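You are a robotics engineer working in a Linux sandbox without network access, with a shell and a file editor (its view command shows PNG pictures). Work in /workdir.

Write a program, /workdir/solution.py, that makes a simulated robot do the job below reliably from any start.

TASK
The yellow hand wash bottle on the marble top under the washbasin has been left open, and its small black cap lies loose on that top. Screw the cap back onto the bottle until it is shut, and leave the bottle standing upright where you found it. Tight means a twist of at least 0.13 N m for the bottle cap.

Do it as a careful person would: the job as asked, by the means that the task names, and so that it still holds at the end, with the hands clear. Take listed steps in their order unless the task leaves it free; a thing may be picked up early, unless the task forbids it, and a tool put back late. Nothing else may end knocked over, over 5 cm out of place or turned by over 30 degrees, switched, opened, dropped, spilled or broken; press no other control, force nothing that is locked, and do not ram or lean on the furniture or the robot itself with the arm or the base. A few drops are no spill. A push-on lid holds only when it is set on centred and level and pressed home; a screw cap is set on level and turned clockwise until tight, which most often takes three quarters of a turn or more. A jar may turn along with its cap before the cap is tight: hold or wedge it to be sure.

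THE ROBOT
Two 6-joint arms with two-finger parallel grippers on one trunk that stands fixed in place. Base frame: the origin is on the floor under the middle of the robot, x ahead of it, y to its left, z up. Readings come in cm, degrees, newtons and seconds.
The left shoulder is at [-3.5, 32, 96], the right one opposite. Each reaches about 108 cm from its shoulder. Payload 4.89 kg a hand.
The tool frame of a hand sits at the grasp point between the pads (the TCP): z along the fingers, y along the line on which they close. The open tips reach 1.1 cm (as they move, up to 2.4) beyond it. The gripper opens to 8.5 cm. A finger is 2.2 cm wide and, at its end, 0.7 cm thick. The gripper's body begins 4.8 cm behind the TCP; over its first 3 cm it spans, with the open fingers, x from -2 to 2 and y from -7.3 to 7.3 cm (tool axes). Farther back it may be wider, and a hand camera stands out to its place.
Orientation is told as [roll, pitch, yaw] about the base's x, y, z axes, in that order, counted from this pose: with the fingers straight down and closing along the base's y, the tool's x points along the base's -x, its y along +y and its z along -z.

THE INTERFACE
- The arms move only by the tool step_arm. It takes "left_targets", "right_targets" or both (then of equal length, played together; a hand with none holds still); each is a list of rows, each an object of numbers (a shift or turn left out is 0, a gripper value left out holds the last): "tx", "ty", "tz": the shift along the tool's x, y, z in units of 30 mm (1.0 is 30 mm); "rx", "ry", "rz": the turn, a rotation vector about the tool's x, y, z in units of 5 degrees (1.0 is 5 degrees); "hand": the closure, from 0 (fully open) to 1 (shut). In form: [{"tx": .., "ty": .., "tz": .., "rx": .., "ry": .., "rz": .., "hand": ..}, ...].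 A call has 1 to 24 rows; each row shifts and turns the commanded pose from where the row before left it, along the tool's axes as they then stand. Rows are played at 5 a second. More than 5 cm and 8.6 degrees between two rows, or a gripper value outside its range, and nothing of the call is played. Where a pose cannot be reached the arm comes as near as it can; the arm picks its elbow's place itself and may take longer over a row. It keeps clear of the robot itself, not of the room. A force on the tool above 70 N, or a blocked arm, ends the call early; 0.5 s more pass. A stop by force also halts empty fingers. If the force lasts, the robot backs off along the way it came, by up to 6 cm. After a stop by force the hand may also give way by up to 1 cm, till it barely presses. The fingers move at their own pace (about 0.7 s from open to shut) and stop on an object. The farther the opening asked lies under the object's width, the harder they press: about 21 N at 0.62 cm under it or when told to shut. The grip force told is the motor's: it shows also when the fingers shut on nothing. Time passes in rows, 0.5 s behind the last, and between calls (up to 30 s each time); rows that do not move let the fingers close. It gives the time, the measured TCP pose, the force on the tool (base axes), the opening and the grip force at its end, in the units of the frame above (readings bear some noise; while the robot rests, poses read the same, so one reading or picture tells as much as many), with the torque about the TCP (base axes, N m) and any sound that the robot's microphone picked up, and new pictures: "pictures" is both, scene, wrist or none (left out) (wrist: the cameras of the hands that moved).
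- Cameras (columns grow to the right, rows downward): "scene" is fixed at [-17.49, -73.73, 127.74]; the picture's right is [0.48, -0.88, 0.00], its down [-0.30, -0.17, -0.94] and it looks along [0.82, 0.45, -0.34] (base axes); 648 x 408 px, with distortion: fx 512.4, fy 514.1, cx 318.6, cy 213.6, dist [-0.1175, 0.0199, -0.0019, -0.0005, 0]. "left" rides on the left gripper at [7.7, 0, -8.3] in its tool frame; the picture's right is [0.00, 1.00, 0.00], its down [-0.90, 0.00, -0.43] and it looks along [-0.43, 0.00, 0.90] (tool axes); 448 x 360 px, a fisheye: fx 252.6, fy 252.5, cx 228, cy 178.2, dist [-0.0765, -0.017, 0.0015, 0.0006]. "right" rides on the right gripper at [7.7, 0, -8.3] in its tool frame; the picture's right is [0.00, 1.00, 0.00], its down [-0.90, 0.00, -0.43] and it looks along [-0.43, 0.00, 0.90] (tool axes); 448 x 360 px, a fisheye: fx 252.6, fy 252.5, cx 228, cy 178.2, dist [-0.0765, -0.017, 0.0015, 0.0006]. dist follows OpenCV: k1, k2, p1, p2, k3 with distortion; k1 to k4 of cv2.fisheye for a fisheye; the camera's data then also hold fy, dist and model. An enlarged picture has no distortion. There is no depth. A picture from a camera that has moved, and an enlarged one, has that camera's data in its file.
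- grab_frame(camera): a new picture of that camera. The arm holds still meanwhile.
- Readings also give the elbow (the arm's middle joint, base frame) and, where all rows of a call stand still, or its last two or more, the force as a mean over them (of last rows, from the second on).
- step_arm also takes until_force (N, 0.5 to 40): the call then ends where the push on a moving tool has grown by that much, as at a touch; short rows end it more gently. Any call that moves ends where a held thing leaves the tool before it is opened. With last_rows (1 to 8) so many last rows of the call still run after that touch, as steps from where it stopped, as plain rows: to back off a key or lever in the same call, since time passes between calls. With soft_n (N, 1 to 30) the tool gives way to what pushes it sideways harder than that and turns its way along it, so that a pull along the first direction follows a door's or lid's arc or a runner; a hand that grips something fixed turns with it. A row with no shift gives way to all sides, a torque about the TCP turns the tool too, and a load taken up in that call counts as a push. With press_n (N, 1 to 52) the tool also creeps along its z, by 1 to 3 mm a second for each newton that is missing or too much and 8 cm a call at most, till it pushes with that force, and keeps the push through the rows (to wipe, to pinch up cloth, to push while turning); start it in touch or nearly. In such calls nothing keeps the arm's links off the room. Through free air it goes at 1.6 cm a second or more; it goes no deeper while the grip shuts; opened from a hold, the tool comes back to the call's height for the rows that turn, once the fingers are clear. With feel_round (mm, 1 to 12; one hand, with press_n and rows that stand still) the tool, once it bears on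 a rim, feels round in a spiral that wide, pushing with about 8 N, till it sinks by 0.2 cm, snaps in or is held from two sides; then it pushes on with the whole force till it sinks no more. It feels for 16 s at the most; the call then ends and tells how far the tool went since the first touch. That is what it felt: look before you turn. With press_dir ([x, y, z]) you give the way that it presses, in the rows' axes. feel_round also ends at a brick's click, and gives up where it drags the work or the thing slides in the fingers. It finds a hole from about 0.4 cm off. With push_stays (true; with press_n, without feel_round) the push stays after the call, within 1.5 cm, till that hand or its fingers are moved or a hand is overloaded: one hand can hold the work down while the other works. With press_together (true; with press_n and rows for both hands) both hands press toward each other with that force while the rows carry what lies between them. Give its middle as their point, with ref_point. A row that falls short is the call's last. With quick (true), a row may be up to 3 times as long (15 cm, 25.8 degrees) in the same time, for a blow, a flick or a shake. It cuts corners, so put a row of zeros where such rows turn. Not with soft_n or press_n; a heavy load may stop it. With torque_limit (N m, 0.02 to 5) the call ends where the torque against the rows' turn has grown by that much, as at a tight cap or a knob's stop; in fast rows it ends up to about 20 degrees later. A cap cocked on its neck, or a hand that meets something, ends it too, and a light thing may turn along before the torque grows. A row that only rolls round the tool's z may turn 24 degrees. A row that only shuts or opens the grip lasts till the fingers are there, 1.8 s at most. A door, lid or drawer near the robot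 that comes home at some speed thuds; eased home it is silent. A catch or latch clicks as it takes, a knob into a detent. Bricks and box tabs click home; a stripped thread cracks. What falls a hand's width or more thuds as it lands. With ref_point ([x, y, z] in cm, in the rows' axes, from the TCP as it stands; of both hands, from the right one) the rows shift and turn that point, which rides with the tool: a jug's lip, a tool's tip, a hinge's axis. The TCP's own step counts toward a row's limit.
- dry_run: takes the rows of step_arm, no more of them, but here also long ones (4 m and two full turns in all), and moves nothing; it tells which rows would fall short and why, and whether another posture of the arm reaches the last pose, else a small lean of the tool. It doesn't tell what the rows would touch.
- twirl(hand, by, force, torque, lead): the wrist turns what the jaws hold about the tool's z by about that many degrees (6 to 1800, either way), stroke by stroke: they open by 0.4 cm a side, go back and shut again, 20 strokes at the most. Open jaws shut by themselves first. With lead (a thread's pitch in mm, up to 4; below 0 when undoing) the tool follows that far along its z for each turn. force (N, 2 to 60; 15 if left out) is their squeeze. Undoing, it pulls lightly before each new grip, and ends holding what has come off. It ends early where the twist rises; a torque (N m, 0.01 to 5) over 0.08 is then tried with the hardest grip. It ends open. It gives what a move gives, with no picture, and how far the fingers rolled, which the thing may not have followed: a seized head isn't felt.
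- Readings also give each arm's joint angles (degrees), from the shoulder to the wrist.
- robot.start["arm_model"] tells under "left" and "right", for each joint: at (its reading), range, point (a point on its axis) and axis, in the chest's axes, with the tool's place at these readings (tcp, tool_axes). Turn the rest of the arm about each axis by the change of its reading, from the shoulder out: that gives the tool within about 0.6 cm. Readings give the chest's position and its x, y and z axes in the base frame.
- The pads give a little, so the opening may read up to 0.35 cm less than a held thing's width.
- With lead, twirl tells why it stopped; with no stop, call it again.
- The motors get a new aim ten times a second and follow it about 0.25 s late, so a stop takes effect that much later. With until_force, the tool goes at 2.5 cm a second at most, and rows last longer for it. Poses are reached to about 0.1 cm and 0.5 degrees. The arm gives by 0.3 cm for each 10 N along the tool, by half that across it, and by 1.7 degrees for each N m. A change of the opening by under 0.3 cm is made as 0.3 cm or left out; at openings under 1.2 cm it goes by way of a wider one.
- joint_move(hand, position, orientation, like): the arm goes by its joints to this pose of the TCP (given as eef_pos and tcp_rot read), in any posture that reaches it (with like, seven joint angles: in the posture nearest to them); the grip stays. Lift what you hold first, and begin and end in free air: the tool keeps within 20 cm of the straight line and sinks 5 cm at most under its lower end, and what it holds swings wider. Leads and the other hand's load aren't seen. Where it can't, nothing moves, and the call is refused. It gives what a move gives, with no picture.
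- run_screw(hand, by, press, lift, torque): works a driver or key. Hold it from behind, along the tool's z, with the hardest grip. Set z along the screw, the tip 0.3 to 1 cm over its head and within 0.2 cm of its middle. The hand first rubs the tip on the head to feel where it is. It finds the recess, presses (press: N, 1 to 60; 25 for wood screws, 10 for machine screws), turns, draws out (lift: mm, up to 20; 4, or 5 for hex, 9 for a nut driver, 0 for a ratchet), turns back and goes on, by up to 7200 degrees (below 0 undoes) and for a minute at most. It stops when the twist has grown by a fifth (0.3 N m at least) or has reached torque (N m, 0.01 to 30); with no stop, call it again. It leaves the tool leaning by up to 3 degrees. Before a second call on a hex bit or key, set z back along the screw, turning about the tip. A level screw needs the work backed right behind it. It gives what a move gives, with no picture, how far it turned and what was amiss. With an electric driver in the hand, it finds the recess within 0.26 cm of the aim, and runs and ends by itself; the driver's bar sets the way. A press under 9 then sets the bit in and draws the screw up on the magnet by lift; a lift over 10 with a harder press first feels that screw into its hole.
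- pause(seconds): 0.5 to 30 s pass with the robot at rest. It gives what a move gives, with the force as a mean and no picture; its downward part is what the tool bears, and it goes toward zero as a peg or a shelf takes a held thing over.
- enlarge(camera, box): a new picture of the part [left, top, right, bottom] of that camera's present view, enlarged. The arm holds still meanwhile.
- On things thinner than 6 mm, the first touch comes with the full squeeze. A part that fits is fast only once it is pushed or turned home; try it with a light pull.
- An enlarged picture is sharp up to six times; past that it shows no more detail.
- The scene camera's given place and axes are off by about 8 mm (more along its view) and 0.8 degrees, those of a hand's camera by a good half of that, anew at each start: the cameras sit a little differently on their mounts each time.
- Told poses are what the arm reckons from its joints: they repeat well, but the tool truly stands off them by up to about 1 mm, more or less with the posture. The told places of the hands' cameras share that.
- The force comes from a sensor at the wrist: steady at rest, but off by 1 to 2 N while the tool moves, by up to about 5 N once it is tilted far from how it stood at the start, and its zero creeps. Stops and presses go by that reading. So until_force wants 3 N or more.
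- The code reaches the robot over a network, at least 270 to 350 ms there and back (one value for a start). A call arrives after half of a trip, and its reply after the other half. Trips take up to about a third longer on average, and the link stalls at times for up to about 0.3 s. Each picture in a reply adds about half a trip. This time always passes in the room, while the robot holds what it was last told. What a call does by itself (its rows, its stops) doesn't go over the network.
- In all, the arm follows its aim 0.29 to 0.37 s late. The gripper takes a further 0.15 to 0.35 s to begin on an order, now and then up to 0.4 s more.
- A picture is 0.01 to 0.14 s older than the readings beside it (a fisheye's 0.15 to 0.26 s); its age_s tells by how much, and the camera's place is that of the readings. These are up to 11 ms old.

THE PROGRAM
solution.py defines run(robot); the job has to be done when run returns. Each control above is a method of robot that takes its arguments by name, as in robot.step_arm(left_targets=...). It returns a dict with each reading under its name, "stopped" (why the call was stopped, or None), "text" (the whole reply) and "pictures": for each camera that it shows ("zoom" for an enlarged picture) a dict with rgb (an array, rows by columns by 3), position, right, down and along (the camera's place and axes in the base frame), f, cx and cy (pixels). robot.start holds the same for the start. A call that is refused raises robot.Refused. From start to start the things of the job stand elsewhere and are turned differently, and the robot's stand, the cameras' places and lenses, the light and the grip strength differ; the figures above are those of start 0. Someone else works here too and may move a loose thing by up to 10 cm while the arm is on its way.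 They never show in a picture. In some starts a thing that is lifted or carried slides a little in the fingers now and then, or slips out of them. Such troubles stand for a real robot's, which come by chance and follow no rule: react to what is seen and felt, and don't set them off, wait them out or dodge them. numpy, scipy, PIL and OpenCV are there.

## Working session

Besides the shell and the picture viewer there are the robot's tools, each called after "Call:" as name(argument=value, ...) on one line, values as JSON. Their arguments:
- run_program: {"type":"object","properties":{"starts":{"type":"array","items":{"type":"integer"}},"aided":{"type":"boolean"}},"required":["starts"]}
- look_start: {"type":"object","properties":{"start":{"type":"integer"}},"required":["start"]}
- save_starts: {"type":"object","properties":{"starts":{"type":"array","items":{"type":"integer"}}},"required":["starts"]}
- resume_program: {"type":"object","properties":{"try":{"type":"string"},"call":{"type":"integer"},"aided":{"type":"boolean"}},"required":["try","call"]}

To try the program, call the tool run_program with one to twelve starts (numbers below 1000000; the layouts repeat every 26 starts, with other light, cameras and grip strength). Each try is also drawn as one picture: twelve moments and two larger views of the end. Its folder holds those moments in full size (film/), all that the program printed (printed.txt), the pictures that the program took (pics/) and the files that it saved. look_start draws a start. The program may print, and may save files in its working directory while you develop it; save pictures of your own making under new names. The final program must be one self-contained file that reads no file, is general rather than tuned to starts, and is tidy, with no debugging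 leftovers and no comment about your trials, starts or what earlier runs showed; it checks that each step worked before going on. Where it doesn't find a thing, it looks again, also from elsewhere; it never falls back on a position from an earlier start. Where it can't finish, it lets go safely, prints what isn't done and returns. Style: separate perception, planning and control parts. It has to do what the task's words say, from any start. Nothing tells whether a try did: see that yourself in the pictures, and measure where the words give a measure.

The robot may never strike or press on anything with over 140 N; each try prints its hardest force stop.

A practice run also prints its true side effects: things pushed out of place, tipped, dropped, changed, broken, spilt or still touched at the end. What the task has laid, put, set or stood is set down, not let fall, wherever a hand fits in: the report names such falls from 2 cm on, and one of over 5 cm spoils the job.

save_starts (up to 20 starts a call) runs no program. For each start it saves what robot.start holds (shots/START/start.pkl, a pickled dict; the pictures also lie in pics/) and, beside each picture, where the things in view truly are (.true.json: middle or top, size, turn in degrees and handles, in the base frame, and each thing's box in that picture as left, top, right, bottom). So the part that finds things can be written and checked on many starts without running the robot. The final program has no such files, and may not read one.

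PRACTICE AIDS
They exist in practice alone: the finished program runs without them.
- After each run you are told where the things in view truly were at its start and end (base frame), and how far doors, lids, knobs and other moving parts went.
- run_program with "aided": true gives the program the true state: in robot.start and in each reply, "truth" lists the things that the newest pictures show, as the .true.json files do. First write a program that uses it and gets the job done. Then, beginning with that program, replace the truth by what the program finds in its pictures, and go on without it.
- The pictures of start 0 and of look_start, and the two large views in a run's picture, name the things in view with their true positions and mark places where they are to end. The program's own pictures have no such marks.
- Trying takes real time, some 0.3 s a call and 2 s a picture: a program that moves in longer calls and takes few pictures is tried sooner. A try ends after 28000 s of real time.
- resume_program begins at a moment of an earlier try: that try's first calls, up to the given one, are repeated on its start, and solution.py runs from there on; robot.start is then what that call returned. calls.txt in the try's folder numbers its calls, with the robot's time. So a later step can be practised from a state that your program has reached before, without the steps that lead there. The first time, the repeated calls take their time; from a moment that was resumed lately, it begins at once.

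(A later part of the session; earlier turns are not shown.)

```bash
cd /workdir; cat dev/src/11_see.py
```

```text
# ---------------------------------------- bottle and cap

FOOT, ONE_SIDE, TOP, OTHER_SIDE = ALL_RUNS = (0, 1, 2, 3)     # the runs of an outline
RUN_POINTS = 50
MOUNT_PLAY = 0.4                      # how far (cm, and degrees) a camera may sit off on its mount


@dataclass(frozen=True)
class Shape:
    """An upright cylinder with a rounded top edge, and how it stands out from what is behind it."""
    name: str
    radius: float
    height: float
    rounding: float
    feature: callable                 # of the colour; greater on the thing than round it
    contrast: float                   # by this much at least
    rough_match: float                # the likeness from which it counts as found: from afar,
    sharp_match: float                # and from close by
    spire: tuple = (0.0, 0.0)         # radius and height of a slimmer part that stands on it

    def outline(self, eye, feet, count):
        """Points on the silhouette, with outward and along directions, for each place of its foot."""
        feet = np.asarray(feet, float)[..., None, :]
        towards = eye - feet
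        graze = np.degrees(np.arccos(np.minimum(self.radius / np.linalg.norm(towards[..., :2], axis=-1), 0.9)))
        share, one = (np.arange(count) + 0.5) / count, np.ones(count)
        angles = np.concatenate([graze * (2 * share - 1), graze * one,
                                 graze + (360 - 2 * graze) * share, -graze * one], axis=-1)
        heights = (self.height - self.rounding) * np.concatenate([0 * one, share, one, 1 - share])
        rounding = self.rounding * np.concatenate([0 * one, one, one, one])[:, None]
        climb = np.concatenate([0 * one, one, 0 * one, -one])[:, None]
        radial = at_height(heading_vector(heading_of(towards) + angles), 0.0)
        along = np.where(climb == 0, np.cross(UP, radial), climb * UP)
        core = feet + (self.radius - rounding) * radial + heights[:, None] * UP
        outward = unit(np.cross(along, core - eye))
        outward *= np.sign(np.sum(outward * (core - feet - UP * self.height / 2), axis=-1, keepdims=True))
        return core + rounding * outward, np.array([outward, along])

    def hidden(self, stand, eye, feet, points):
        """Which points of its outline lie behind the basin or behind its own spire."""
        feet, (radius, height) = np.asarray(feet)[..., None, :], self.spire
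        return behind_basin(stand, eye, points) | behind_post(eye, points, feet[..., :2], radius, feet[..., 2] + height)


CAP = Shape("cap", CAP_RADIUS, CAP_HEIGHT, 0.15, darkness, 0.6, 0.8, 0.65)
BOTTLE = Shape("bottle", LIQUID_RADIUS, BODY_HEIGHT + 1.2, 1.5, goldness, 0.1, 0.82, 0.66, (1.4, BOTTLE_HEIGHT + 0.7))


def likeness(view, stand, shape, feet, band=0.3, count=6, in_view=0.75):
    """For each place of its foot, how well the view shows the thing there (1 at best).

    The colours are compared `band` radii inside and outside its outline. The score is
    lowered where less than the share `in_view` of the outline can be seen.
    """
    points, (outward, _) = shape.outline(view.position, feet, count)
    inside, outside = (view.colours_of(points + side * band * shape.radius * outward) for side in (-1, 1))
    contrast = np.clip(shape.feature(inside - outside) / shape.contrast, -1.0, 1.0)
    known = np.isfinite(contrast) & ~shape.hidden(stand, view.position, feet, points)
    return np.where(known, contrast, 0.0).sum(axis=-1) / np.maximum(known.sum(axis=-1), in_view * known.shape[-1])


def share_in_view(view, stand, shape, place):
    """How much of the outline of a thing on the top is in the picture and not hidden."""
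    foot = at_height(place, TOP_Z)
    points = shape.outline(view.position, foot, 12)[0]
    return np.mean(np.isfinite(view.colours_of(points)[:, 0]) & ~shape.hidden(stand, view.position, foot, points))


def find_thing(views, stand, shape):
    """Roughly where on the top the bottle or the cap stands, or None."""
    step = 0.2 * shape.radius
    grid = at_height(stand.to_base(grid_of(TOP_LOW - 1.0, TOP_HIGH + 1.0, step)), TOP_Z)
    free = stand.has_room(grid, -1.0, shape.radius - 1.5)
    maps = np.zeros((len(views), *free.shape))
    maps[:, free] = [np.maximum(likeness(view, stand, shape, grid[free]), 0.0) for view in views]
    agreement = ndimage.maximum_filter(maps ** 3, (1, int(4.0 / step), int(4.0 / step))).sum(axis=0)
    distances = np.array([np.linalg.norm(view.position - grid, axis=-1) for view in views])
    merit = ndimage.gaussian_filter(maps, (0, 1, 1)) + agreement - distances / 150
    best = np.unravel_index(np.where(maps >= shape.rough_match, merit, -np.inf).argmax(), maps.shape)
    return grid[best[1:]][:2] if maps[best] >= shape.rough_match else None


def best_match(view, stand, shape, near, radii=1.4):
    """The highest sharp-edged likeness within so many radii of a place on the top, and where it is."""
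    reach = radii * shape.radius
    places = near + grid_of([-reach] * 2, [reach] * 2, 0.056 * shape.radius).reshape(-1, 2)
    pixel = np.linalg.norm(at_height(near, TOP_Z) - view.position) / view.focal[0]
    scores = likeness(view, stand, shape, at_height(places, TOP_Z), max(0.1, 1.5 * pixel / shape.radius), 12, 0.3)
    return scores.max(), places[scores > scores.max() - 0.01].mean(axis=0)


def locate(view, stand, shape, expected):
    """Where on the top one view from close by shows the bottle or the cap, or None."""
    guesses = [place for place in (expected, find_thing([view], stand, shape)) if place is not None]
    score, place = max((best_match(view, stand, shape, guess) for guess in guesses),
                       key=lambda match: match[0], default=(0.0, None))
    return place if score >= shape.sharp_match else None


def spot_fallen_cap(view, stand):
    """Where on the top one view from close by shows a dark spot as large as the cap; or None."""
    places = stand.to_base(grid_of(TOP_LOW - 1.0, TOP_HIGH + 1.0, 0.25))
    places = places[stand.has_room(places, -1.0, -0.3)]
    scores = likeness(view, stand, CAP, at_height(places, TOP_Z), band=0.5)
    return places[scores.argmax()] if scores.max() > 0.92 else None


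def is_still_there(view, stand, shape, expected):
    """Whether the view bears out, as far as it can, that a thing stands where it is expected."""
    share = share_in_view(view, stand, shape, expected)
    there, thereabouts = (best_match(view, stand, shape, expected, radii)[0] for radii in (0.3, 1.4))
    return share < 0.1 or there >= max(0.9 * shape.sharp_match * min(1.0, share / 0.3), thereabouts - 0.08)


@dataclass
class Sighting:
    """The edges of a thing in one view, and where its foot is by that view alone."""
    view: View
    shape: Shape
    foot: np.ndarray
    pixels: np.ndarray
    normals: np.ndarray
    found: np.ndarray

    def misfits(self, foot, mount=None):
        """How far (cm) the edges are from the outline of the thing with its foot there."""
        view = self.view if mount is None else self.view.mounted(mount)
        points = self.shape.outline(view.position, foot, RUN_POINTS)[0][self.found]
        across = np.sum((view.project(points) - self.pixels[self.found]) * self.normals[self.found], axis=1)
        return np.nan_to_num(across, nan=1e3) * np.linalg.norm(points - view.position, axis=1) / view.focal[0]


def sight(view, stand, shape, foot, runs, firmness):
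    """Fits these runs of a thing's outline to a view, starting at `foot`; None if they do not fit.

    `firmness` is how strongly the foot is held at its height.
    """
    height = foot[2]
    pixel = np.linalg.norm(foot - view.position) / view.focal[0]
    for share in (0.3, 0.15, 0.07):
        reach = max(share * shape.radius, 2.5 * pixel)
        points, directions = shape.outline(view.position, foot, RUN_POINTS)
        pixels, normals, found = find_edges(view, points, directions, reach / pixel, shape.feature, shape.contrast / 40)
        wanted = np.isin(np.arange(len(points)) // RUN_POINTS, runs) & ~shape.hidden(stand, view.position, foot, points)
        enough = max(0.3 * wanted.sum(), 15)
        found &= wanted
        if found.sum() < enough:
            return None
        seen = Sighting(view, shape, foot, pixels, normals, found)
        foot = least_squares(lambda at: np.append(seen.misfits(at), firmness * (at[2] - height)), foot,
                             loss="cauchy", f_scale=reach / 5, x_scale=0.1).x
    seen.foot = foot
    seen.found[seen.found] = np.abs(seen.misfits(foot)) < max(0.03 * shape.radius, pixel)
    return seen if seen.found.sum() >= enough else None


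def sight_lying_cap(view, stand, near):
    """Sights the cap on the top by the far edge of its lid, which has neither ribs nor a shadow."""
    feet = at_height(near + grid_of([-2.4, -2.4], [2.4, 2.4], 0.12).reshape(-1, 2), TOP_Z)
    scores = likeness(view, stand, CAP, feet)
    if scores.max() < 0.57:
        return None
    return sight(view, stand, CAP, feet[scores > scores.max() - 0.035].mean(axis=0), [TOP], 1.0)


def match_lying_cap(view, near, axis, reach, band):
    """The highest likeness of the cap's silhouette round a place, if its axis is this; and where it is."""
    middle, around = resting_middle(near, axis[2]), ring(1.0, 36)
    sight_line = unit(middle - view.position)
    across = unit(np.cross(sight_line, view.axes[:, 1]))
    outward = around @ [across, np.cross(sight_line, across)]
    radii = (cap_extent(outward @ axis) / np.maximum(around @ around.T, 1e-6)).min(axis=1)
    middles = middle + at_height(grid_of([-reach] * 2, [reach] * 2, band / 2).reshape(-1, 1, 2), 0.0)
    inside, outside = (view.colours_of(middles + (radii + side * band)[:, None] * outward) for side in (-1, 1))
    scores = np.nan_to_num(np.clip(darkness(inside - outside) / CAP.contrast, -1.0, 1.0)).mean(axis=1)
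    return scores.max(), middles[scores > scores.max() - 0.01, 0, :2].mean(axis=0)


def shows_hollow(view, place):
    """Whether the upper face of the cap is far darker than its wall, as its hollow is and its lid is not."""
    away = CAP_RADIUS * heading_vector(heading_of(place - view.position[:2]) + np.linspace(-50.0, 50.0, 21))
    face = view.colours_of(at_height(place + 0.65 * away, TOP_Z + CAP_HEIGHT))
    wall = view.colours_of(at_height(place - away, TOP_Z + CAP_HEIGHT / 2))
    return known_mean(darkness(face - wall)) > 0.85


def examine_cap(views, near):
    """Where the cap lies and its axis from the open end to the lid (either way, on its side); or None.

    It takes a steep view to tell how the cap lies, and a close one, the last, to tell where.
    """
    matches = []
    for axis in [UP, *at_height(heading_vector(np.arange(0.0, 180.0, 10.0)), 0.0)]:
        rough = match_lying_cap(views[-1], near, axis, 2.4, 0.4)[1]
        scores, places = zip(*(match_lying_cap(view, rough, axis, 0.6, 0.1) for view in views))
        matches.append((np.mean(scores), places[-1], axis))
    score, place, axis = max(matches, key=lambda match: match[0])
    if score < 0.5:
        return None
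    return place, -UP if axis is UP and shows_hollow(views[-1], place) else axis


def measure_held_cap(view, stand):
    """Where the foot of the cap is between the fingers, in the tool's axes; or None."""
    offsets = np.insert(grid_of([-1.3, 1.2], [1.3, 3.8], 0.05).reshape(-1, 2), 1, 0.0, axis=1)
    feet = view.tcp + offsets @ view.tool.T
    seen = sight(view, stand, CAP, feet[likeness(view, stand, CAP, feet, band=0.1).argmax()], [FOOT, TOP], 0.0)
    return None if seen is None else (seen.foot - view.tcp) @ view.tool


def fit_mount(sightings):
    """The cap's place and the camera's mount that explain all the sightings, and the worst misfit."""
    def misfits(guess):
        edges = [seen.misfits(guess[:3], guess[3:]) / np.sqrt(seen.found.sum()) for seen in sightings]
        return np.concatenate([np.concatenate(edges) / 0.005, guess[3:] / MOUNT_PLAY, [(guess[2] - TOP_Z) / 0.1]])

    fit = least_squares(misfits, [*sightings[-1].foot[:2], TOP_Z, *np.zeros(6)], x_scale=0.1).x
    return fit[:2], fit[3:], max(np.abs(seen.misfits(fit[:3], fit[3:])).mean() for seen in sightings)


def flank_evidence(view, bottle):
    """Headings from the camera, and how much like the bottle's left and right flank each looks.

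    A flank is a band of upright edges, as wide as the clear wall, that ends at the silhouette.
    """
    away = bottle - view.position[:2]
    distance, step = np.sqrt(away @ away - BOTTLE_RADIUS ** 2), 0.005
    headings = heading_of(away) + np.degrees(np.arange(-3.6, 3.6, step) / distance)
    places = at_height(view.position[:2] + distance * heading_vector(headings), TOP_Z)
    colours = view.colours_of(places + np.arange(8.0, 11.7, 0.05)[:, None, None] * UP)
    slopes = np.gradient(ndimage.convolve1d(colours, np.ones(15) / 15, axis=0), step, axis=1)
    strength = np.nan_to_num(known_mean(np.linalg.norm(slopes, axis=2), axis=0))
    across = np.arange(-24, 25) * step
    band = np.exp(-0.5 * ((across + 0.03) / 0.035) ** 2) - 0.5 * np.exp(-0.5 * ((across - 0.065) / 0.02) ** 2)
    return headings, [ndimage.correlate1d(strength / (strength + 2.0), band[::side] / band.sum()) for side in (1, -1)]


def measure_bottle(views, near):
    """The bottle's axis from close views all round it, or None."""
    places = near + grid_of([-0.7, -0.7], [0.7, 0.7], 0.008).reshape(-1, 1, 2)
    radii = BOTTLE_RADIUS + np.arange(-0.13, 0.09, 0.01)
    scores = []
    for view in views:
        headings, flanks = flank_evidence(view, near)
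        away = places - view.position[:2]
        middle = headings[0] + (heading_of(away) - headings[0]) % 360.0
        half = np.degrees(np.arcsin(radii / np.linalg.norm(away, axis=-1)))
        scores += [np.interp(middle + side * half, headings, flank) for side, flank in zip((1, -1), flanks)]
    score = np.mean(scores, axis=0).max(axis=1)
    return places[score.argmax(), 0] if score.max() > 0.6 else None
```

```bash
cd /workdir; cat dev/src/20_plan.py dev/src/21_plan.py
```

```text
# ======================================================================================
# Planning
# ======================================================================================

PINCH_OPENING = 3.8                   # round the cap or the neck
HOLD_OPENING = 6.4                    # round the bottle's body
CAP_BELOW_TCP = 2.6                   # its foot, when it is held as it should be
CAP_GRIP_Z = TOP_Z + CAP_BELOW_TCP    # TCP heights: holding the cap as it lies on the top,
CAP_LOOK_Z = TOP_Z + 4.6              # looking at it from close by,
NECK_LOOK_Z = NECK_TOP_Z + 3.7        # and hovering over the neck
CARRY_LIFT = 0.8
SAFE_TOPPLE = (31.0, 16.0, 1.0)       # how far off upright, its side or its lid the cap may be let go
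STAYING_GAP = 0.6                     # the least gap for the arms: to work where the bottle stands,
CHOSEN_GAP = 1.0                      # and at a place that it is carried to

WRIST_SPHERES = 4                     # the last of a hand's spheres
UPPER_ARM, FOREARM_END, WRIST_LINKS = slice(0, 8), slice(15, 20), slice(20, None)     # among an arm's spheres


def box_distance(points, low, high):
    outside = np.maximum(low - points, points - high)
    return np.linalg.norm(np.maximum(outside, 0), axis=-1) + np.minimum(outside.max(axis=-1), 0)


def post_distance(points, xy, radius, top):
    """Signed distance to an upright cylinder that ends at the height `top`."""
    side = np.linalg.norm(points[..., :2] - xy, axis=-1) - radius
    above = points[..., 2] - top
    return np.hypot(np.maximum(side, 0), np.maximum(above, 0)) + np.minimum(np.maximum(side, above), 0)


def hand_spheres(opening):
    """Spheres [x, y, z, radius] in the tool frame that make up the gripper with its camera."""
    tip, half = tip_reach(opening), opening / 2
    knuckle = np.array([half + 1.7, tip - 5.6])
    elbow = np.array([3.75 + 0.28 * opening, -6.3 - 0.26 * opening])
    finger = [(0.75, half + 0.38, tip - 0.35, 0.35)]
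    finger += [(0.4, half + 0.7, tip - back, 0.7) for back in (1.4, 2.6, 3.8)]
    finger += [(0.8, *(knuckle + share * (elbow - knuckle)), 1.2) for share in (0.0, 0.33, 0.67, 1.0)]
    spheres = [(sx * x, sy * y, z, r) for x, y, z, r in finger for sx in (-1, 1) for sy in (-1, 1)]
    for side in (-1, 1):
        spheres += [(0, side, -7.2, 2.4), (7.7, 0.7 * side, -9.4, 1.8),
                    (-4.2, side, -9.4, 1.3), (-4.2, side, -11.3, 1.3)]
    spheres += [(5, 0, -11.7, 1.2), (0, 0, -11, 3.8), (0, 0, -14, 3.8), (0, 0, -17, 3.8),
                (0, 0, -20.5, 4.3), (0, 0, -24, 4.6), (0, 0, -26.5, 4.6)]
    return np.array(spheres, float)


def placed_hand(poses, opening):
    spheres = np.tile(hand_spheres(opening), (len(poses), 1, 1))
    spheres[..., :3] = spheres[..., :3] @ tool_axes(poses).transpose(0, 2, 1) + poses[:, None, :3]
    return spheres


def sphere_gaps(spheres, others):
    """For each of the spheres, the distance from its middle to the nearest of the others."""
    between = np.linalg.norm(spheres[..., None, :3] - others[..., None, :, :3], axis=-1)
    return (between - others[..., None, :, 3]).min(axis=-1)


class ArmModel:
    """Closed-form kinematics of one arm in the posture that it starts in (elbow up)."""

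    def __init__(self, start, side):
        model = start["arm_model"][side]
        points, axes = np.array(model["point"]), np.array(model["axis"])
        self.mirror = 1.0 if side == "right" else -1.0
        self.base = np.array(start["chest position"]) + points[0] @ np.array(start["chest axes"])
        self.upper = np.linalg.norm(np.cross(points[3] - points[0], axes[1]))
        self.fore = np.linalg.norm(np.cross(points[4] - points[3], axes[1]))
        self.offset = abs((points[5] - points[0]) @ axes[1])
        self.link = abs((points[6] - points[5]) @ axes[5])
        self.tool = abs((np.array(model["tcp"]) - points[5]) @ axes[6])
        self.ranges = np.delete(np.array(model["range"]), 2, axis=0) + [5.0, -5.0]
        self.ranges[2, 0] = 18.0          # neither a stretched elbow
        self.ranges[4] = 20.0, 155.0      # nor a straight wrist

    def bearing(self, point):
        """The yaw at which the wrist roll is in the middle of its range, fingers down at `point`."""
        away = np.asarray(point)[..., :2] - self.base[:2]
        sine = np.clip(self.offset / np.linalg.norm(away, axis=-1), -1, 1)
        return heading_of(away) - self.mirror * np.degrees(np.arcsin(sine))

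    def natural_yaw(self, point, yaw):
        """The same direction as `yaw`, counted so that the wrist roll can get there."""
        return self.bearing(point) + wrap(yaw - self.bearing(point))

    def solve(self, poses):
        """Joint angles and link spheres for each of the poses."""
        axes = tool_axes(poses)
        fingers, up = axes[:, :, 2], np.array([0.0, 0.0, 1.0])
        wrist = poses[:, :3] - self.tool * fingers
        bearing = self.bearing(wrist)
        ahead = at_height(heading_vector(bearing), 0.0)
        inward = self.mirror * np.cross(up, ahead)
        link = self.mirror * unit(np.cross(fingers, inward))
        bend = wrist - self.link * link
        forward, height = np.sum((bend - self.base) * ahead, axis=1), bend[:, 2] - self.base[2]
        cosine = (forward ** 2 + height ** 2 - self.upper ** 2 - self.fore ** 2) / (2 * self.upper * self.fore)
        elbow = np.arccos(np.clip(cosine, -1, 1))
        shoulder = np.arctan2(forward, height) - np.arctan2(self.fore * np.sin(elbow),
                                                            self.upper + self.fore * np.cos(elbow))
        pitch = shoulder + elbow + np.arctan2(link[:, 2], np.sum(link * ahead, axis=1))
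        swing = np.arccos(np.clip(np.sum(fingers * inward, axis=1), -1, 1))
        roll = np.degrees(np.arctan2(np.sum(link * axes[:, :, 1], axis=1), -np.sum(link * axes[:, :, 0], axis=1)))
        level_roll = bearing - poses[:, 5]
        roll = level_roll + wrap(roll - level_roll)
        joints = np.column_stack([self.mirror * bearing, np.degrees([shoulder, elbow, pitch, swing]).T,
                                  self.mirror * roll])

        knee = self.base + self.upper * (np.sin(shoulder)[:, None] * ahead + np.cos(shoulder)[:, None] * up)
        side = self.offset * inward
        links = [(self.base + side, knee + side, 6.5, 8), (knee + side, knee, 6.5, 3),
                 (knee, bend - side, 5.5, 9), (bend - 1.1 * side, bend, 5.0, 4), (bend, wrist, 4.8, 3)]
        spheres = [np.insert(np.linspace(a, b, count, axis=1), 3, radius, axis=2) for a, b, radius, count in links]
        return joints, np.concatenate(spheres, axis=1)

    def reaches(self, poses):
        """Whether the arm takes all the poses within its joints' ranges and clear of itself."""
        poses = np.atleast_2d(poses)
        joints, links = self.solve(poses)
        if not np.all((joints > self.ranges[:, 0]) & (joints < self.ranges[:, 1])):
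            return False
        hand = placed_hand(poses, HOLD_OPENING)
        fingers, wrist = hand[:, :-WRIST_SPHERES], np.concatenate([hand, links[:, WRIST_LINKS]], axis=1)
        return bool(np.all(sphere_gaps(fingers, links[:, FOREARM_END]) > fingers[..., 3] + 2.3)
                    and np.all(sphere_gaps(wrist, links[:, UPPER_ARM]) > wrist[..., 3] + 3.6))

    def spheres(self, poses, opening):
        """All spheres of hand and arm in the base frame, for each of the poses."""
        poses = np.atleast_2d(poses)
        return np.concatenate([placed_hand(poses, opening), self.solve(poses)[1]], axis=1)


class Obstacles:
    """What an arm has to keep clear of: the room and, where given, bottle, cap and the other arm."""

    def __init__(self, stand, bottle=None, cap=None, other_arm=None):
        self.stand, self.bottle, self.cap, self.other_arm = stand, bottle, cap, other_arm

    def clearance(self, arm, poses, opening):
        """The least gap over all the poses; minus infinity if the arm cannot take one of them."""
        if not arm.reaches(poses):
            return -np.inf
        spheres = arm.spheres(poses, opening)
        points, own = spheres[..., :3], self.stand.to_own(spheres[..., :3])
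        gaps = [box_distance(own, *box) for box in FIXTURES.values()]
        gaps += [post_distance(own, 0.0, BASIN_RADIUS, RIM_Z), box_distance(points, *ROBOT_BEAM)]
        if self.bottle is not None:
            gaps.append(post_distance(points, self.bottle, BOTTLE_RADIUS, TOP_Z + BODY_HEIGHT + 0.5))
            gaps.append(post_distance(points, self.bottle, CAP_RADIUS, NECK_TOP_Z + 0.6))
        if self.cap is not None:
            gaps.append(post_distance(points, self.cap, CAP_RADIUS, TOP_Z + CAP_HEIGHT))
        if self.other_arm is not None:
            gaps.append(sphere_gaps(spheres, self.other_arm) - 1.0)
        return float((np.min(gaps, axis=0) - spheres[..., 3]).min())

    def path_clearance(self, arm, waypoints, opening, from_outside=False):
        """The least gap along the waypoints; `from_outside` lets the path begin out of the usual reach."""
        poses = subdivide(waypoints, 1.5, 8.0)
        while from_outside and len(poses) > 1 and not arm.reaches(poses[0]) and \
                np.linalg.norm(poses[0, :3] - waypoints[0][:3]) < 6.0:
            poses = poses[1:]
        return self.clearance(arm, poses, opening)


def best_of(candidates, least):
    """The candidate of the highest merit among the (gap, cost, candidate) whose gap is enough."""
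    fitting = [(min(gap, 2.0) - cost, item) for gap, cost, item in candidates if gap >= least]
    return max(fitting, key=lambda entry: entry[0])[1] if fitting else None


def plan_route(arm, obstacles, start, goal, opening, margin):
    """Waypoints from start to goal that keep clear of the obstacles, by the margin if they can; or None."""
    def detours():
        yield []
        for height in (*(max(start[2], goal[2]) + np.array([0.0, 3.0, 7.0])), 100.0, 106.0, 113.0):
            over_start, over_goal = raised(start, height - start[2]), raised(goal, height - goal[2])
            yield from ([over_start], [over_goal], [over_start, over_goal])
        for back in (5.0, 10.0, 16.0):
            out, into = advanced(start, -back), advanced(goal, -back)
            yield from ([out], [into], [raised(into, back)], [raised(out, back)], [out, into])
        sampler = np.random.default_rng(0)
        for _ in range(120):
            via = start + sampler.uniform(0.1, 0.9) * (goal - start)
            via[:3] += sampler.uniform([-18, -18, -4], [18, 18, 20])
            via[3:5] *= sampler.uniform(0.3, 1.0)
            yield [advanced(start, -sampler.uniform(0, 5)), via]

    wanted = min(margin, obstacles.clearance(arm, np.array([start, goal]), opening) - 0.15)
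    if not np.isfinite(wanted):
        wanted = margin
    tried = []
    for detour in detours():
        gap = obstacles.path_clearance(arm, [start, *detour, goal], opening, from_outside=True)
        if gap >= wanted:
            return [*detour, goal]
        tried.append((gap, 0.0, [*detour, goal]))
    return best_of(tried, 0.4)


def plan_way_out(arm, stand, start):
    """The nearest pose straight out from the wall at which the open hand is well clear of the fixtures."""
    poses = [shifted(start, at_height(-back * heading_vector(stand.yaw), 0.0)) for back in np.arange(0.0, 21.0, 2.0)]
    return max(poses, key=lambda pose: min(Obstacles(stand).clearance(arm, pose[None], FULL_OPENING), 4.0))


def plan_parking(arm, obstacles):
    """A pose on the arm's own side where it is out of the other arm's way."""
    candidates = []
    for outward in (0.0, 15.0, 30.0, -15.0):
        point = at_height(arm.base[:2] + 40.0 * heading_vector(-arm.mirror * outward), 113.0)
        pose = make_pose(point, 0.0)
        candidates.append((obstacles.clearance(arm, pose, FULL_OPENING) - 3.0, abs(outward) / 100, pose))
    return best_of(candidates, -2.0)


def plan_cap_grip(arm, obstacles, cap):
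    """The least, the best and the greatest yaw at which the cap can be taken from above; or None."""
    yaws = arm.bearing(cap) + np.arange(-150.0, 151.0, 7.5)
    gaps = np.array([obstacles.path_clearance(
        arm, [make_pose([*cap, NECK_LOOK_Z], yaw), make_pose([*cap, CAP_GRIP_Z + 1.2], yaw)], PINCH_OPENING)
        for yaw in yaws])
    if gaps.max() < 0.3:
        return None
    stretches, _ = ndimage.label(gaps >= min(0.6, gaps.max()))
    roomy = ndimage.uniform_filter1d(np.clip(gaps, -1.0, 1.2), 5) - 0.001 * np.abs(yaws - yaws.mean())
    best = np.argmax(np.where(stretches > 0, roomy, -np.inf))
    free = yaws[stretches == stretches[best]]
    return max(free[0], yaws[best] - 45.0), yaws[best], min(free[-1], yaws[best] + 45.0)


def screwing_poses(arm, spot, heights):
    yaws = arm.bearing(spot) + np.linspace(-160.0, 160.0, 11)
    return np.array([make_pose([*spot, z], yaw) for z in heights for yaw in yaws])


def can_screw_at(arm, stand, spot, least):
    poses = screwing_poses(arm, spot, (NECK_TOP_Z + 1.3, NECK_LOOK_Z + 0.5))
    return Obstacles(stand).clearance(arm, poses, PINCH_OPENING) >= least


def plan_hold(holder, capper, stand, spot, least):
    """The pose in which the holder grips the bottle's body from the side, under the capper; or None."""
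    swept = capper.spheres(screwing_poses(capper, spot, [NECK_TOP_Z + 1.3]), PINCH_OPENING)
    obstacles = Obstacles(stand, other_arm=np.unique(swept.reshape(-1, 4).round(1), axis=0))
    candidates = []
    for yaw in holder.bearing(spot) + np.arange(-75.0, 76.0, 5.0):
        for lean in (70.0, 62.0):
            grip = make_pose([*spot, TOP_Z + 8.4], yaw, lean, ahead=1.2)
            path = np.array([advanced(grip, -back) for back in (0.0, 3.0, 7.0)])
            if Obstacles(stand).clearance(holder, path, HOLD_OPENING) >= least:
                cost = abs(yaw - holder.bearing(spot)) / 150 + (70.0 - lean) / 50
                candidates.append((obstacles.clearance(holder, path, HOLD_OPENING), cost, grip))
    return best_of(candidates, least)


def eased_spot(stand, xy, from_basin=0.5, from_wall=0.8):
    """The nearest place where the bottle keeps these gaps to the basin and the wall."""
    own = stand.to_own(xy)
    own *= np.maximum(1.0, (BASIN_RADIUS + BOTTLE_RADIUS + from_basin) / np.linalg.norm(own, axis=-1, keepdims=True))
    own[..., 0] = np.minimum(own[..., 0], TOP_HIGH[0] - BOTTLE_RADIUS - from_wall)
    return stand.to_base(own)


def plan_track(stand, start, goal, cap=None):
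    """Places along which the bottle goes, just above the top and round the basin; or None."""
    count = int(np.linalg.norm(goal - start) / 1.5) + 2
    track = np.vstack([start, eased_spot(stand, np.linspace(start, goal, count), 0.9, 1.0), goal])
    if cap is not None and np.linalg.norm(track - cap, axis=1).min() < BOTTLE_RADIUS + CAP_RADIUS + 0.5:
        return None
    return track


def plan_carry(arm, obstacles, track):
    """The pose in which to take the bottle by its top so as to carry it along the track; or None."""
    facing = heading_of(obstacles.stand.centre - track[0])
    candidates = []
    for lean in (0.0, 12.0, 20.0, 28.0, 36.0, 44.0):
        for yaw in arm.bearing(track[0]) + np.arange(-90.0, 91.0, 10.0):
            grip = make_pose([*track[0], NECK_TOP_Z - 0.55], yaw, lean, ahead=1.2)
            along = [shifted(grip, at_height(xy - track[0], CARRY_LIFT)) for xy in track]
            ends = [grip, raised(along[-1], -CARRY_LIFT)]
            poses = np.array(along + [advanced(end, -back) for end in ends for back in (0.0, 2.0, 4.0)])
            cost = lean / 60 + abs(yaw - arm.bearing(track[0])) / 400 + abs(wrap(yaw - facing)) / 1000
            candidates.append((obstacles.clearance(arm, poses, PINCH_OPENING), cost, grip))
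    return best_of(candidates, 0.4)


def free_spots(stand, near):
    """Places on the same side of the basin where the bottle stands safely, the nearest first."""
    grid = grid_of(TOP_LOW, TOP_HIGH, 0.75).reshape(-1, 2)
    spots = stand.to_base(grid[grid[:, 1] * stand.to_own(near)[1] > 0])
    spots = spots[stand.has_room(spots, BOTTLE_RADIUS + 0.1, BOTTLE_RADIUS + 0.7)]
    spots = spots[np.argsort(np.linalg.norm(spots - near, axis=1))]
    chosen = []
    for spot in spots:
        if all(np.linalg.norm(spot - other) > 1.9 for other in chosen):
            chosen.append(spot)
    return chosen


@dataclass
class WorkPlan:
    """Which hand takes the cap, and where the bottle has to stand for it to be set on."""
    capper: str
    capping_spot: np.ndarray


def plan_holding_spot(holder, capper, stand, bottle):
    """The place nearest to the bottle where both hands can work on it, or None."""
    for spot in [bottle, *free_spots(stand, bottle)]:
        least = STAYING_GAP if spot is bottle else CHOSEN_GAP
        if can_screw_at(capper, stand, spot, least) and plan_hold(holder, capper, stand, spot, least) is not None:
            return spot
    return None


def plan_work(arms, stand, bottle, cap):
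    """The plan that moves the bottle least, or None."""
    def can_cap_at(arm, spot):
        if not can_screw_at(arm, stand, spot, STAYING_GAP if spot is bottle else CHOSEN_GAP):
            return False
        if spot is not bottle:
            track = plan_track(stand, bottle, spot, cap)
            if track is None or plan_carry(arm, Obstacles(stand, cap=cap), track) is None:
                return False
        return plan_cap_grip(arm, Obstacles(stand, spot), cap) is not None

    plans = []
    for capper, holder in (("left", "right"), ("right", "left")):
        arm = arms[capper]
        if plan_cap_grip(arm, Obstacles(stand), cap) is None:
            continue
        first = next((spot for spot in [bottle, *free_spots(stand, bottle)] if can_cap_at(arm, spot)), None)
        second = None if first is None else plan_holding_spot(arms[holder], arm, stand, first)
        if second is not None:
            moves = np.linalg.norm([first - bottle, second - first], axis=1)
            plans.append((moves.sum() + 15.0 * np.count_nonzero(moves), WorkPlan(capper, first)))
    return min(plans, key=lambda entry: entry[0])[1] if plans else None


def survey_poses(stand):
    """Poses from which a hand's camera overlooks the top: both strips beside the basin and the front."""
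    views = [([-14, -23, 108], 0, 15), ([-24, -4, 110], 0, 0), ([-14, 23, 108], 0, 15),
             ([-4, -27, 106], 40, 20), ([-20, -16, 104], -30, 0), ([-20, 16, 104], 30, 0)]
    return [make_pose(stand.to_base(point), stand.yaw + yaw, lean) for point, yaw, lean in views]


def plan_view(arm, camera, stand, things):
    """A pose high over the top from which the camera has all the (shape, place) in plain view; or None."""
    middle = np.mean([place for _, place in things], axis=0)
    candidates = []
    for back in (0.0, 5.0, 10.0, 16.0):
        point = at_height(middle - back * heading_vector(stand.yaw), NECK_LOOK_Z + 3.0)
        for turn in (0.0, -30.0, 30.0, -60.0, 60.0):
            for lean in (0.0, 18.0):
                pose = make_pose(point, arm.natural_yaw(point, heading_of(stand.centre - middle) + turn), lean)
                gap = Obstacles(stand).clearance(arm, pose, PINCH_OPENING)
                if gap >= 1.0:
                    view = camera.carried_to(pose)
                    view.mask_spheres(placed_hand(pose[None], PINCH_OPENING)[0])
                    share = min(share_in_view(view, stand, shape, place) for shape, place in things)
                    candidates.append((gap, back / 20 + abs(turn) / 150 + lean / 100 - 10.0 * share, pose))
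    return best_of(candidates, 1.0)


def bottle_viewing_yaws(arm, stand, bottle):
    """Three yaws, far apart, at which the camera looks down the bottle without the basin in between."""
    middle = heading_of(stand.centre - bottle)
    yaws = [arm.natural_yaw(bottle, middle + turn) for turn in (-75.0, 0.0, 75.0)]
    return sorted(np.clip(yaws, arm.bearing(bottle) - 160.0, arm.bearing(bottle) + 160.0))


def next_try(misses, yaw):
    """Where to try the cap next, from the measured neck, given where it has not dropped on.

    The camera is least sure of the held cap along its line of sight, that is, towards the yaw.
    """
    step, play = 0.01, 0.055
    grid = grid_of([-0.35, -0.35], [0.355, 0.355], step)
    doubt = grid @ heading_vector(np.array([yaw, yaw + 90.0])).T / [0.1, 0.06]
    belief = (1.0 + np.sum(doubt ** 2, axis=-1)) ** -2.0
    for miss in misses:
        belief[np.linalg.norm(grid - miss, axis=-1) < play] *= 0.15
    chance = ndimage.gaussian_filter(belief, 0.5 * play / step)
    return grid[np.unravel_index(chance.argmax(), chance.shape)]


def cap_spots(stand, bottle, near):
    """The roomy corners of the top where the cap can be laid down or turned over, the nearest first."""
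    low, high = TOP_LOW + 5.0, TOP_HIGH - 5.0
    corners = stand.to_base([(x, y) for x in (low[0], high[0]) for y in (low[1], high[1])])
    return sorted((spot for spot in corners if np.linalg.norm(spot - bottle) > 6.0),
                  key=lambda spot: np.linalg.norm(spot - near))


def cap_stances(arm, obstacles, place, yaws):
    """The (gap, yaw, lean) in which the fingers get at a cap there, their closing line being level."""
    stances = []
    for yaw in yaws:
        for lean in np.arange(-60.0, 61.0, 15.0):
            pose = make_pose([*place, TOP_Z + 2.0], yaw, lean, ahead=2.3)
            gap = obstacles.clearance(arm, np.array([pose, advanced(pose, -3.0), raised(pose, 2.0)]), PINCH_OPENING)
            if gap >= 0.5:
                stances.append((gap, yaw, lean))
    return stances


def cap_seat(leans, heights):
    """Where between the pads (tool axes) the cap's middle keeps the leaning fingers off the top; or None."""
    seats = grid_of([-0.6, 1.8], [0.65, 2.5], 0.05).reshape(-1, 2)
    cosine, sine = heading_vector(np.array(leans)).T
    depths = (tip_reach(2 * CAP_RADIUS) - seats[:, 1:]) * cosine + FINGER_WIDTH / 2 * np.abs(sine) - seats[:, :1] * sine
    room = (np.array(heights) - depths).min(axis=1)
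    best = np.argmax(10.0 * np.minimum(room, 0.2) - seats[:, 1] - np.abs(seats[:, 0]) / 2)
    return np.insert(seats[best], 1, 0.0) if room[best] > 0.12 else None


def cap_turnings(takings, layings, axis):
    """The ways to take the cap and lay it down again so that it comes to rest.

    Each is (quarter turns still to go, effort, taking, laying, pitch), where pitch is the angle from
    upright to the cap's axis as it is laid down, towards the hand's yaw.
    """
    for taking in takings:
        gap, yaw, lean = taking
        pitch = np.degrees(np.arctan2(axis[:2] @ heading_vector(yaw), axis[2]))
        if abs(axis[:2] @ heading_vector(yaw + 90.0)) < 0.1:
            for laying in layings:
                end_gap, end_yaw, end_lean = laying
                end_pitch = wrap(pitch + lean - end_lean)
                quarters = round(abs(end_pitch) / 90.0)
                topple = abs(abs(end_pitch) - 90.0 * quarters)
                if topple < SAFE_TOPPLE[quarters]:
                    effort = topple / 30 + abs(end_yaw - yaw) / 200 + np.hypot(lean, end_lean) / 100
                    yield quarters, effort - min(gap, end_gap, 1.0), taking, laying, end_pitch


def plan_cap_move(arm, obstacles, cap, axis, spot):
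    """Poses to take the cap and to lay it on the spot, as near upright as may be; or None.

    The third item is its axis as it is laid down.
    """
    around = np.arange(-165.0, 166.0, 15.0)
    sideways = [arm.natural_yaw(cap, heading_of(side * axis)) for side in (1, -1)]
    takings = cap_stances(arm, obstacles, cap, arm.bearing(cap) + around if abs(axis[2]) > 0.5 else sideways)
    layings = cap_stances(arm, obstacles, spot, arm.bearing(spot) + around)
    for quarters, _, (_, yaw, lean), (_, end_yaw, end_lean), pitch in sorted(cap_turnings(takings, layings, axis)):
        on_side = at_height(np.sign(pitch) * heading_vector(end_yaw), 0.0)
        if quarters == 1 and not any(turning[0] == 0 for turning in cap_turnings(layings, layings, on_side)):
            continue
        middles = resting_middle(cap, axis[2]), resting_middle(spot, np.cos(np.radians(pitch)))
        seat = cap_seat([lean, end_lean], [middle[2] - TOP_Z for middle in middles])
        if seat is not None:
            take, lay = make_pose(middles[0], yaw, lean), make_pose(middles[1], end_yaw, end_lean)
            take, lay = (shifted(pose, -tool_axes(pose) @ seat) for pose in (take, lay))
            return take, lay, tool_axes(lay) @ tool_axes(take).T @ axis
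    return None


def plan_cap_looks(arm, obstacles, cap):
    """A high and a low pose from which the camera looks at the cap past the basin; or None."""
    def look(heights):
        candidates = []
        for back in heights:
            for turn in (0.0, -30.0, 30.0, -60.0, 60.0):
                for lean in (0.0, 15.0):
                    pose = make_pose([*cap, TOP_Z], arm.natural_yaw(cap, facing + turn), lean, ahead=back)
                    cost = back / 4 + abs(turn) / 100 + lean / 10
                    candidates.append((obstacles.clearance(arm, pose[None], PINCH_OPENING), cost, pose))
        return best_of(candidates, 1.0)

    facing, high = heading_of(obstacles.stand.centre - cap), NECK_LOOK_Z - TOP_Z
    steep = look([high])
    return None if steep is None else (steep, look([6.0, 11.0, high]))
```

```bash
cd /workdir; cat dev/src/30_control.py; sed -n 1,200p dev/src/40_job.py
```

```text
# ======================================================================================
# Control
# ======================================================================================

class Hand:
    """Moves one arm through poses, takes pictures with its camera and keeps its latest readings."""

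    def __init__(self, robot, side):
        self.robot, self.side = robot, side
        self.model = ArmModel(robot.start, side)
        self.reply = robot.start
        self.aim = np.zeros(6)
        self.aim = self.pose
        self.camera = View(robot.start["pictures"][side], self.pose)
        self.mount = np.zeros(6)
        self.cap_sightings = []
        self.is_calibrated = False

    def reading(self, name):
        return self.reply[f"{self.side}_{name}"]

    @property
    def pose(self):
        axes = Rotation.from_euler("xyz", self.reading("tcp_rot"), degrees=True).as_matrix() @ FINGERS_DOWN
        return pose_from_axes(self.reading("eef_pos"), axes, self.aim[5])

    @property
    def opening(self):
        return self.reading("gripper_width")

    def spheres(self):
        return self.model.spheres(self.pose, self.opening)[0]

    def step(self, rows, **options):
        self.reply = self.robot.step_arm(**{f"{self.side}_targets": rows}, **options)
        return self.reply["stopped"]

    def rest(self):
        self.reply = self.robot.pause(seconds=0.5)

    def play(self, poses, **options):
        """Plays the poses, one a row; tells why it was stopped, if it was."""
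        poses = np.vstack([self.aim, poses])
        axes = tool_axes(poses)
        shifts = np.einsum("nij,ni->nj", axes[:-1], np.diff(poses[:, :3], axis=0)) / 3.0
        turns = Rotation.from_matrix(axes[:-1].transpose(0, 2, 1) @ axes[1:]).as_rotvec(degrees=True) / 5.0
        rows = [dict(zip(("tx", "ty", "tz", "rx", "ry", "rz"), map(float, row))) for row in np.hstack([shifts, turns])]
        for first in range(0, len(rows), 24):
            stopped = self.step(rows[first:first + 24], **options)
            self.aim = poses[min(first + 24, len(rows))]
            if stopped:
                self.aim = self.pose
                return stopped
        if "press_n" in options:
            self.aim = self.pose
        return None

    def move(self, *waypoints, speed=14.0, turn_speed=38.0):
        """Goes through free air and checks that it arrives."""
        self.check_arrival(self.play(subdivide([self.aim, *waypoints], speed / 5, turn_speed / 5)[1:]))

    def check_arrival(self, stopped):
        error = self.pose - self.aim
        if np.linalg.norm(error[:3]) > 0.3 or np.abs(error[3:]).max() > 1.0:
            self.aim = self.pose
        if stopped or np.linalg.norm(error[:3]) > 1.0 or np.abs(error[3:]).max() > 4.0:
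            raise Setback(f"the {self.side} hand did not arrive ({stopped or 'it fell short'})")

    def settle(self, goal):
        """Comes to rest within 0.3 mm of a nearby pose, if the sticking joints let it."""
        aim = goal
        self.move(aim, aim, speed=4.0)
        for _ in range(8):
            error = at_height((self.pose - goal)[:2], 0.0)
            if np.linalg.norm(error) < 0.03:
                return
            aim = shifted(aim, -0.4 * error)
            self.move(shifted(aim, -0.12 * unit(error)), aim, aim)

    def feel(self, goal, force=4.0, speed=0.8):
        """Goes slowly towards a pose; tells whether it touched something on the way."""
        start = self.aim
        stopped = self.play(subdivide([start, goal], speed / 5, 2.0)[1:], until_force=force)
        if stopped:
            way = goal - start
            self.aim = start + way * ((self.pose - start)[:3] @ way[:3]) / (way[:3] @ way[:3])
        else:
            self.check_arrival(stopped)
        return bool(stopped)

    def set_opening(self, opening):
        if abs(opening - self.opening) > 0.2:
            self.step([{"hand": float(1.0 - opening / FULL_OPENING)}])

    def grip(self, narrowest, widest, gently=False):
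        """Shuts the fingers and checks that they hold something of the expected width."""
        self.set_opening(narrowest - 0.15 if gently else 0.0)
        if not narrowest <= self.opening <= widest:
            raise Setback(f"the {self.side} hand shut to {self.opening:.1f} cm")

    def back_off(self, opening, by):
        """Lets go and draws back along the fingers."""
        self.set_opening(opening)
        self.move(advanced(self.aim, -by), speed=6.0)

    def twirl(self, by, torque):
        """Screws (clockwise above 0) stroke by stroke, up to a torque; tells how far the fingers rolled."""
        lead = np.copysign(10 * THREAD_PITCH, by)
        self.reply = self.robot.twirl(hand=self.side, by=float(by), force=60.0, torque=torque, lead=float(lead))
        self.aim[5] = self.model.bearing(self.pose)
        self.aim = self.pose
        return self.reply["fingers rolled"]

    def twist(self):
        """The torque at rest with which the tool is urged anticlockwise, seen from above."""
        self.rest()
        return self.reading("torque")[2]

    def picture(self):
        self.rest()
        picture = self.robot.grab_frame(camera=self.side)["pictures"][self.side]
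        return View(picture, self.pose).mounted(self.mount)

    def close_up(self, shape, foot, margin):
        """An enlarged view that takes in a thing with its foot there, and a margin round it."""
        self.rest()
        corners = [at_height(foot[:2] + ring(shape.radius + margin, 12), foot[2] + z) for z in (0.0, shape.height)]
        pixels = self.camera.mounted(self.mount).carried_to(self.pose).project(np.vstack(corners))
        size = np.array(self.camera.masked.shape[::-1])
        pixels = np.clip(np.nan_to_num(pixels), 0, size)
        half = int(np.clip(np.ptp(pixels, axis=0).max() / 2, 38, size.min() / 2))
        middle = np.clip((pixels.min(axis=0) + pixels.max(axis=0)) // 2, half, size - half)
        box = [int(side) for side in (*(middle - half), *(middle + half))]
        picture = self.robot.enlarge(camera=self.side, box=box)["pictures"]["zoom"]
        return View(picture, self.pose).mounted(self.mount)


# ======================================================================================
# The job
# ======================================================================================

TIGHT_TORQUE = 0.17                   # accepted as tight, with room for the sensor's error
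AIMED_TORQUE = 0.2
FIRST_TURN = 180.0                    # from here on the thread carries the bottle
LEAST_TURN = 240.0                    # a cap that is tight sooner sits cocked on its thread
CAP_WIDTHS = (2.2, 2.7)
NECK_OR_CAP_WIDTHS = (1.6, 2.8)
BODY_WIDTHS = (4.3, 5.1)
LOADED_SPEED = 6.0


class Job:
    """The steps of the job, and what is known about the washstand, the bottle and the cap."""

    def __init__(self, robot):
        self.robot = robot
        self.hands = {side: Hand(robot, side) for side in ("left", "right")}
        self.capper = self.holder = None
        self.stand = self.bottle = self.cap = self.home = None
        self.cap_is_on = False
        self.turned = 0.0

    def do(self):
        undone = []
        if not self.persist(self.close_bottle, attempts=10):
            undone.append("the cap is not tight" if self.cap_is_on else "the cap is not on the bottle")
        if self.home is not None and not self.persist(self.put_bottle_back, attempts=6):
            undone.append("the bottle was not seen standing upright at its place")
        if self.stand is not None and not self.persist(self.clear_hands, attempts=2):
            undone.append("the hands are not drawn back")
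        print(f"Not done: {'; '.join(undone)}." if undone else "The bottle is shut and stands at its place.")

    def persist(self, step, attempts):
        """Tries a step until it works; each try goes on from where things then stand."""
        for attempt in range(attempts):
            try:
                step(look_again=attempt > 0)
                return True
            except (Setback, self.robot.Refused) as setback:
                print(f"Setback: {setback}.")
                if isinstance(setback, Impasse):
                    break
        return False

    def close_bottle(self, look_again):
        if self.stand is None:
            self.survey()
        if look_again or self.bottle is None or self.cap is None:
            self.search(*([BOTTLE] if self.cap_is_on else [BOTTLE, CAP]))
        if not self.cap_is_on:
            if look_again:
                self.right_cap()
            self.put_cap_on()
        self.tighten()

    def put_bottle_back(self, look_again):
        if look_again:
            self.search(BOTTLE)
        self.park(self.holder)
        self.carry_bottle(eased_spot(self.stand, self.home))

    def clear_hands(self, look_again):
        for hand in self.hands.values():
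            if look_again:
                hand.back_off(max(hand.opening, PINCH_OPENING), 4.0)
            self.park(hand)

    # ---------------------------------------- looking

    def masked(self, view):
        view.mask_spheres(np.vstack([hand.spheres() for hand in self.hands.values()]))
        return view

    def survey(self):
        """Finds the washstand and roughly the things on it, and brings the hands out into free air."""
        views = [self.masked(View(picture)) for picture in self.robot.start["pictures"].values()]
        turns = [0.0, 60.0, -120.0, 60.0]
        while (stand := find_washstand(views)) is None:
            if not turns:
                raise Impasse("the washstand is not to be seen")
            turn = turns.pop(0)
            for hand in self.hands.values():
                hand.feel(shifted(hand.aim, (min(40.0 - hand.aim[0], -1.0), 0.0, 0.0)), speed=2.4)
                hand.move(shifted(hand.aim, turn=turn))
            views += [self.masked(hand.picture()) for hand in self.hands.values()]
        self.stand, self.bottle, self.cap = stand, find_thing(views, stand, BOTTLE), find_thing(views, stand, CAP)
        for hand in self.hands.values():
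            hand.move(plan_way_out(hand.model, stand, hand.aim), speed=6.0)

    def search(self, *shapes):
        """Looks at the top from one lookout after another until these things have been seen."""
        missing = set(shapes)
        for pose in survey_poses(self.stand):
            able = [hand for hand in self.hands.values()
                    if Obstacles(self.stand).clearance(hand.model, pose[None], hand.opening) > 1.5]
            if able:
                hand = min(able, key=lambda hand: np.linalg.norm(hand.aim[:3] - pose[:3]))
                self.park(self.other(hand))
                self.travel(hand, pose)
                view = self.masked(hand.picture())
                missing -= self.glance(view)
                if CAP in missing and (spot := spot_fallen_cap(view, self.stand)) is not None:
                    self.cap, missing = spot, missing - {CAP}
            if not missing:
                return
        raise Impasse(f"the {missing.pop().name} is not to be seen on the top")

    def glance(self, view):
        """Brings the places of bottle and cap up to date from a view; tells which of them it shows."""
        bottle = locate(view, self.stand, BOTTLE, self.bottle)
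        cap = None if self.cap_is_on else locate(view, self.stand, CAP, self.cap)
        self.bottle = self.bottle if bottle is None else bottle
        self.cap = self.cap if cap is None else cap
        return {shape for shape, place in ((BOTTLE, bottle), (CAP, cap)) if place is not None}

    def look_at(self, *shapes):
        """Takes the capper's camera to where it has these things in plain view, and finds them."""
        hand = self.capper
        things = [(shape, self.bottle if shape is BOTTLE else self.cap) for shape in shapes]
        pose = plan_view(hand.model, hand.camera, self.stand, things)
        if pose is None:
            raise Setback("there is no place to look from")
        hand.set_opening(PINCH_OPENING)
        self.travel(hand, pose)
        view = self.masked(hand.picture())
        for shape in set(shapes) - self.glance(view):
            raise Setback(f"the {shape.name} is no longer where it was")
        return view

    def check_bottle(self):
        if not is_still_there(self.masked(self.capper.picture()), self.stand, BOTTLE, self.bottle):
            raise Setback("the bottle is no longer where it was")

    # ---------------------------------------- getting about

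    def other(self, hand):
        return next(other for other in self.hands.values() if other is not hand)

    def travel(self, hand, goal, margin=2.0, **pace):
        if np.abs(goal - hand.aim).max() < 0.01:
            return
        obstacles = Obstacles(self.stand, self.bottle, self.cap, self.other(hand).spheres())
        route = plan_route(hand.model, obstacles, hand.aim, goal, hand.opening, margin)
        if route is None:
            raise Setback(f"there is no free way for the {hand.side} hand")
        hand.move(*route, **pace)

    def park(self, hand):
        pose = plan_parking(hand.model, Obstacles(self.stand))
        if pose is None:
            raise Setback(f"there is no place to park the {hand.side} hand")
        self.travel(hand, pose)

    # ---------------------------------------- taking the cap

    def plan(self):
        return plan_work({side: hand.model for side, hand in self.hands.items()}, self.stand, self.bottle, self.cap)

    def give_cap_to(self, hand):
        """Makes this hand the capper and takes the other out of its way."""
        self.capper, self.holder = hand, self.other(hand)
        self.park(self.holder)

    def put_cap_on(self):
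        """Brings the bottle within reach if it is not, takes the cap and sets it on the neck."""
        for _ in range(8):
            if (plan := self.plan()) is None:
                break
            self.give_cap_to(self.hands[plan.capper])
            if not self.capper.cap_sightings:
                self.calibrate_from_above()
            elif plan.capping_spot is not self.bottle:
                self.carry_bottle(plan.capping_spot)
            elif not self.capper.is_calibrated:
                self.calibrate_close_by()
            else:
                return self.fetch_and_set_cap()
        raise Setback("no way was found to bring cap and bottle together")

    def sight_cap(self, height, yaw):
        """Sights the cap from straight above; None if it does not show clearly."""
        hand = self.capper
        self.travel(hand, make_pose([*self.cap, height], yaw))
        view = hand.close_up(CAP, at_height(self.cap, TOP_Z), 0.7 if hand.cap_sightings else 1.8)
        return sight_lying_cap(view, self.stand, self.cap)

    def calibrate(self, height, yaws):
        """Finds how the capper's camera sits on its mount, by sighting the cap from several sides."""
        hand = self.capper
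        fresh = [sighting for yaw in yaws if (sighting := self.sight_cap(height, yaw))]
        if len(fresh) < 2:
            raise Setback("the cap is no longer where it was")
        cap, mount, misfit = fit_mount(hand.cap_sightings + fresh)
        if misfit > 0.04:
            hand.cap_sightings = []
            raise Setback("the cap moved while it was looked at")
        self.cap, hand.mount, hand.cap_sightings = cap, mount, hand.cap_sightings + fresh
```

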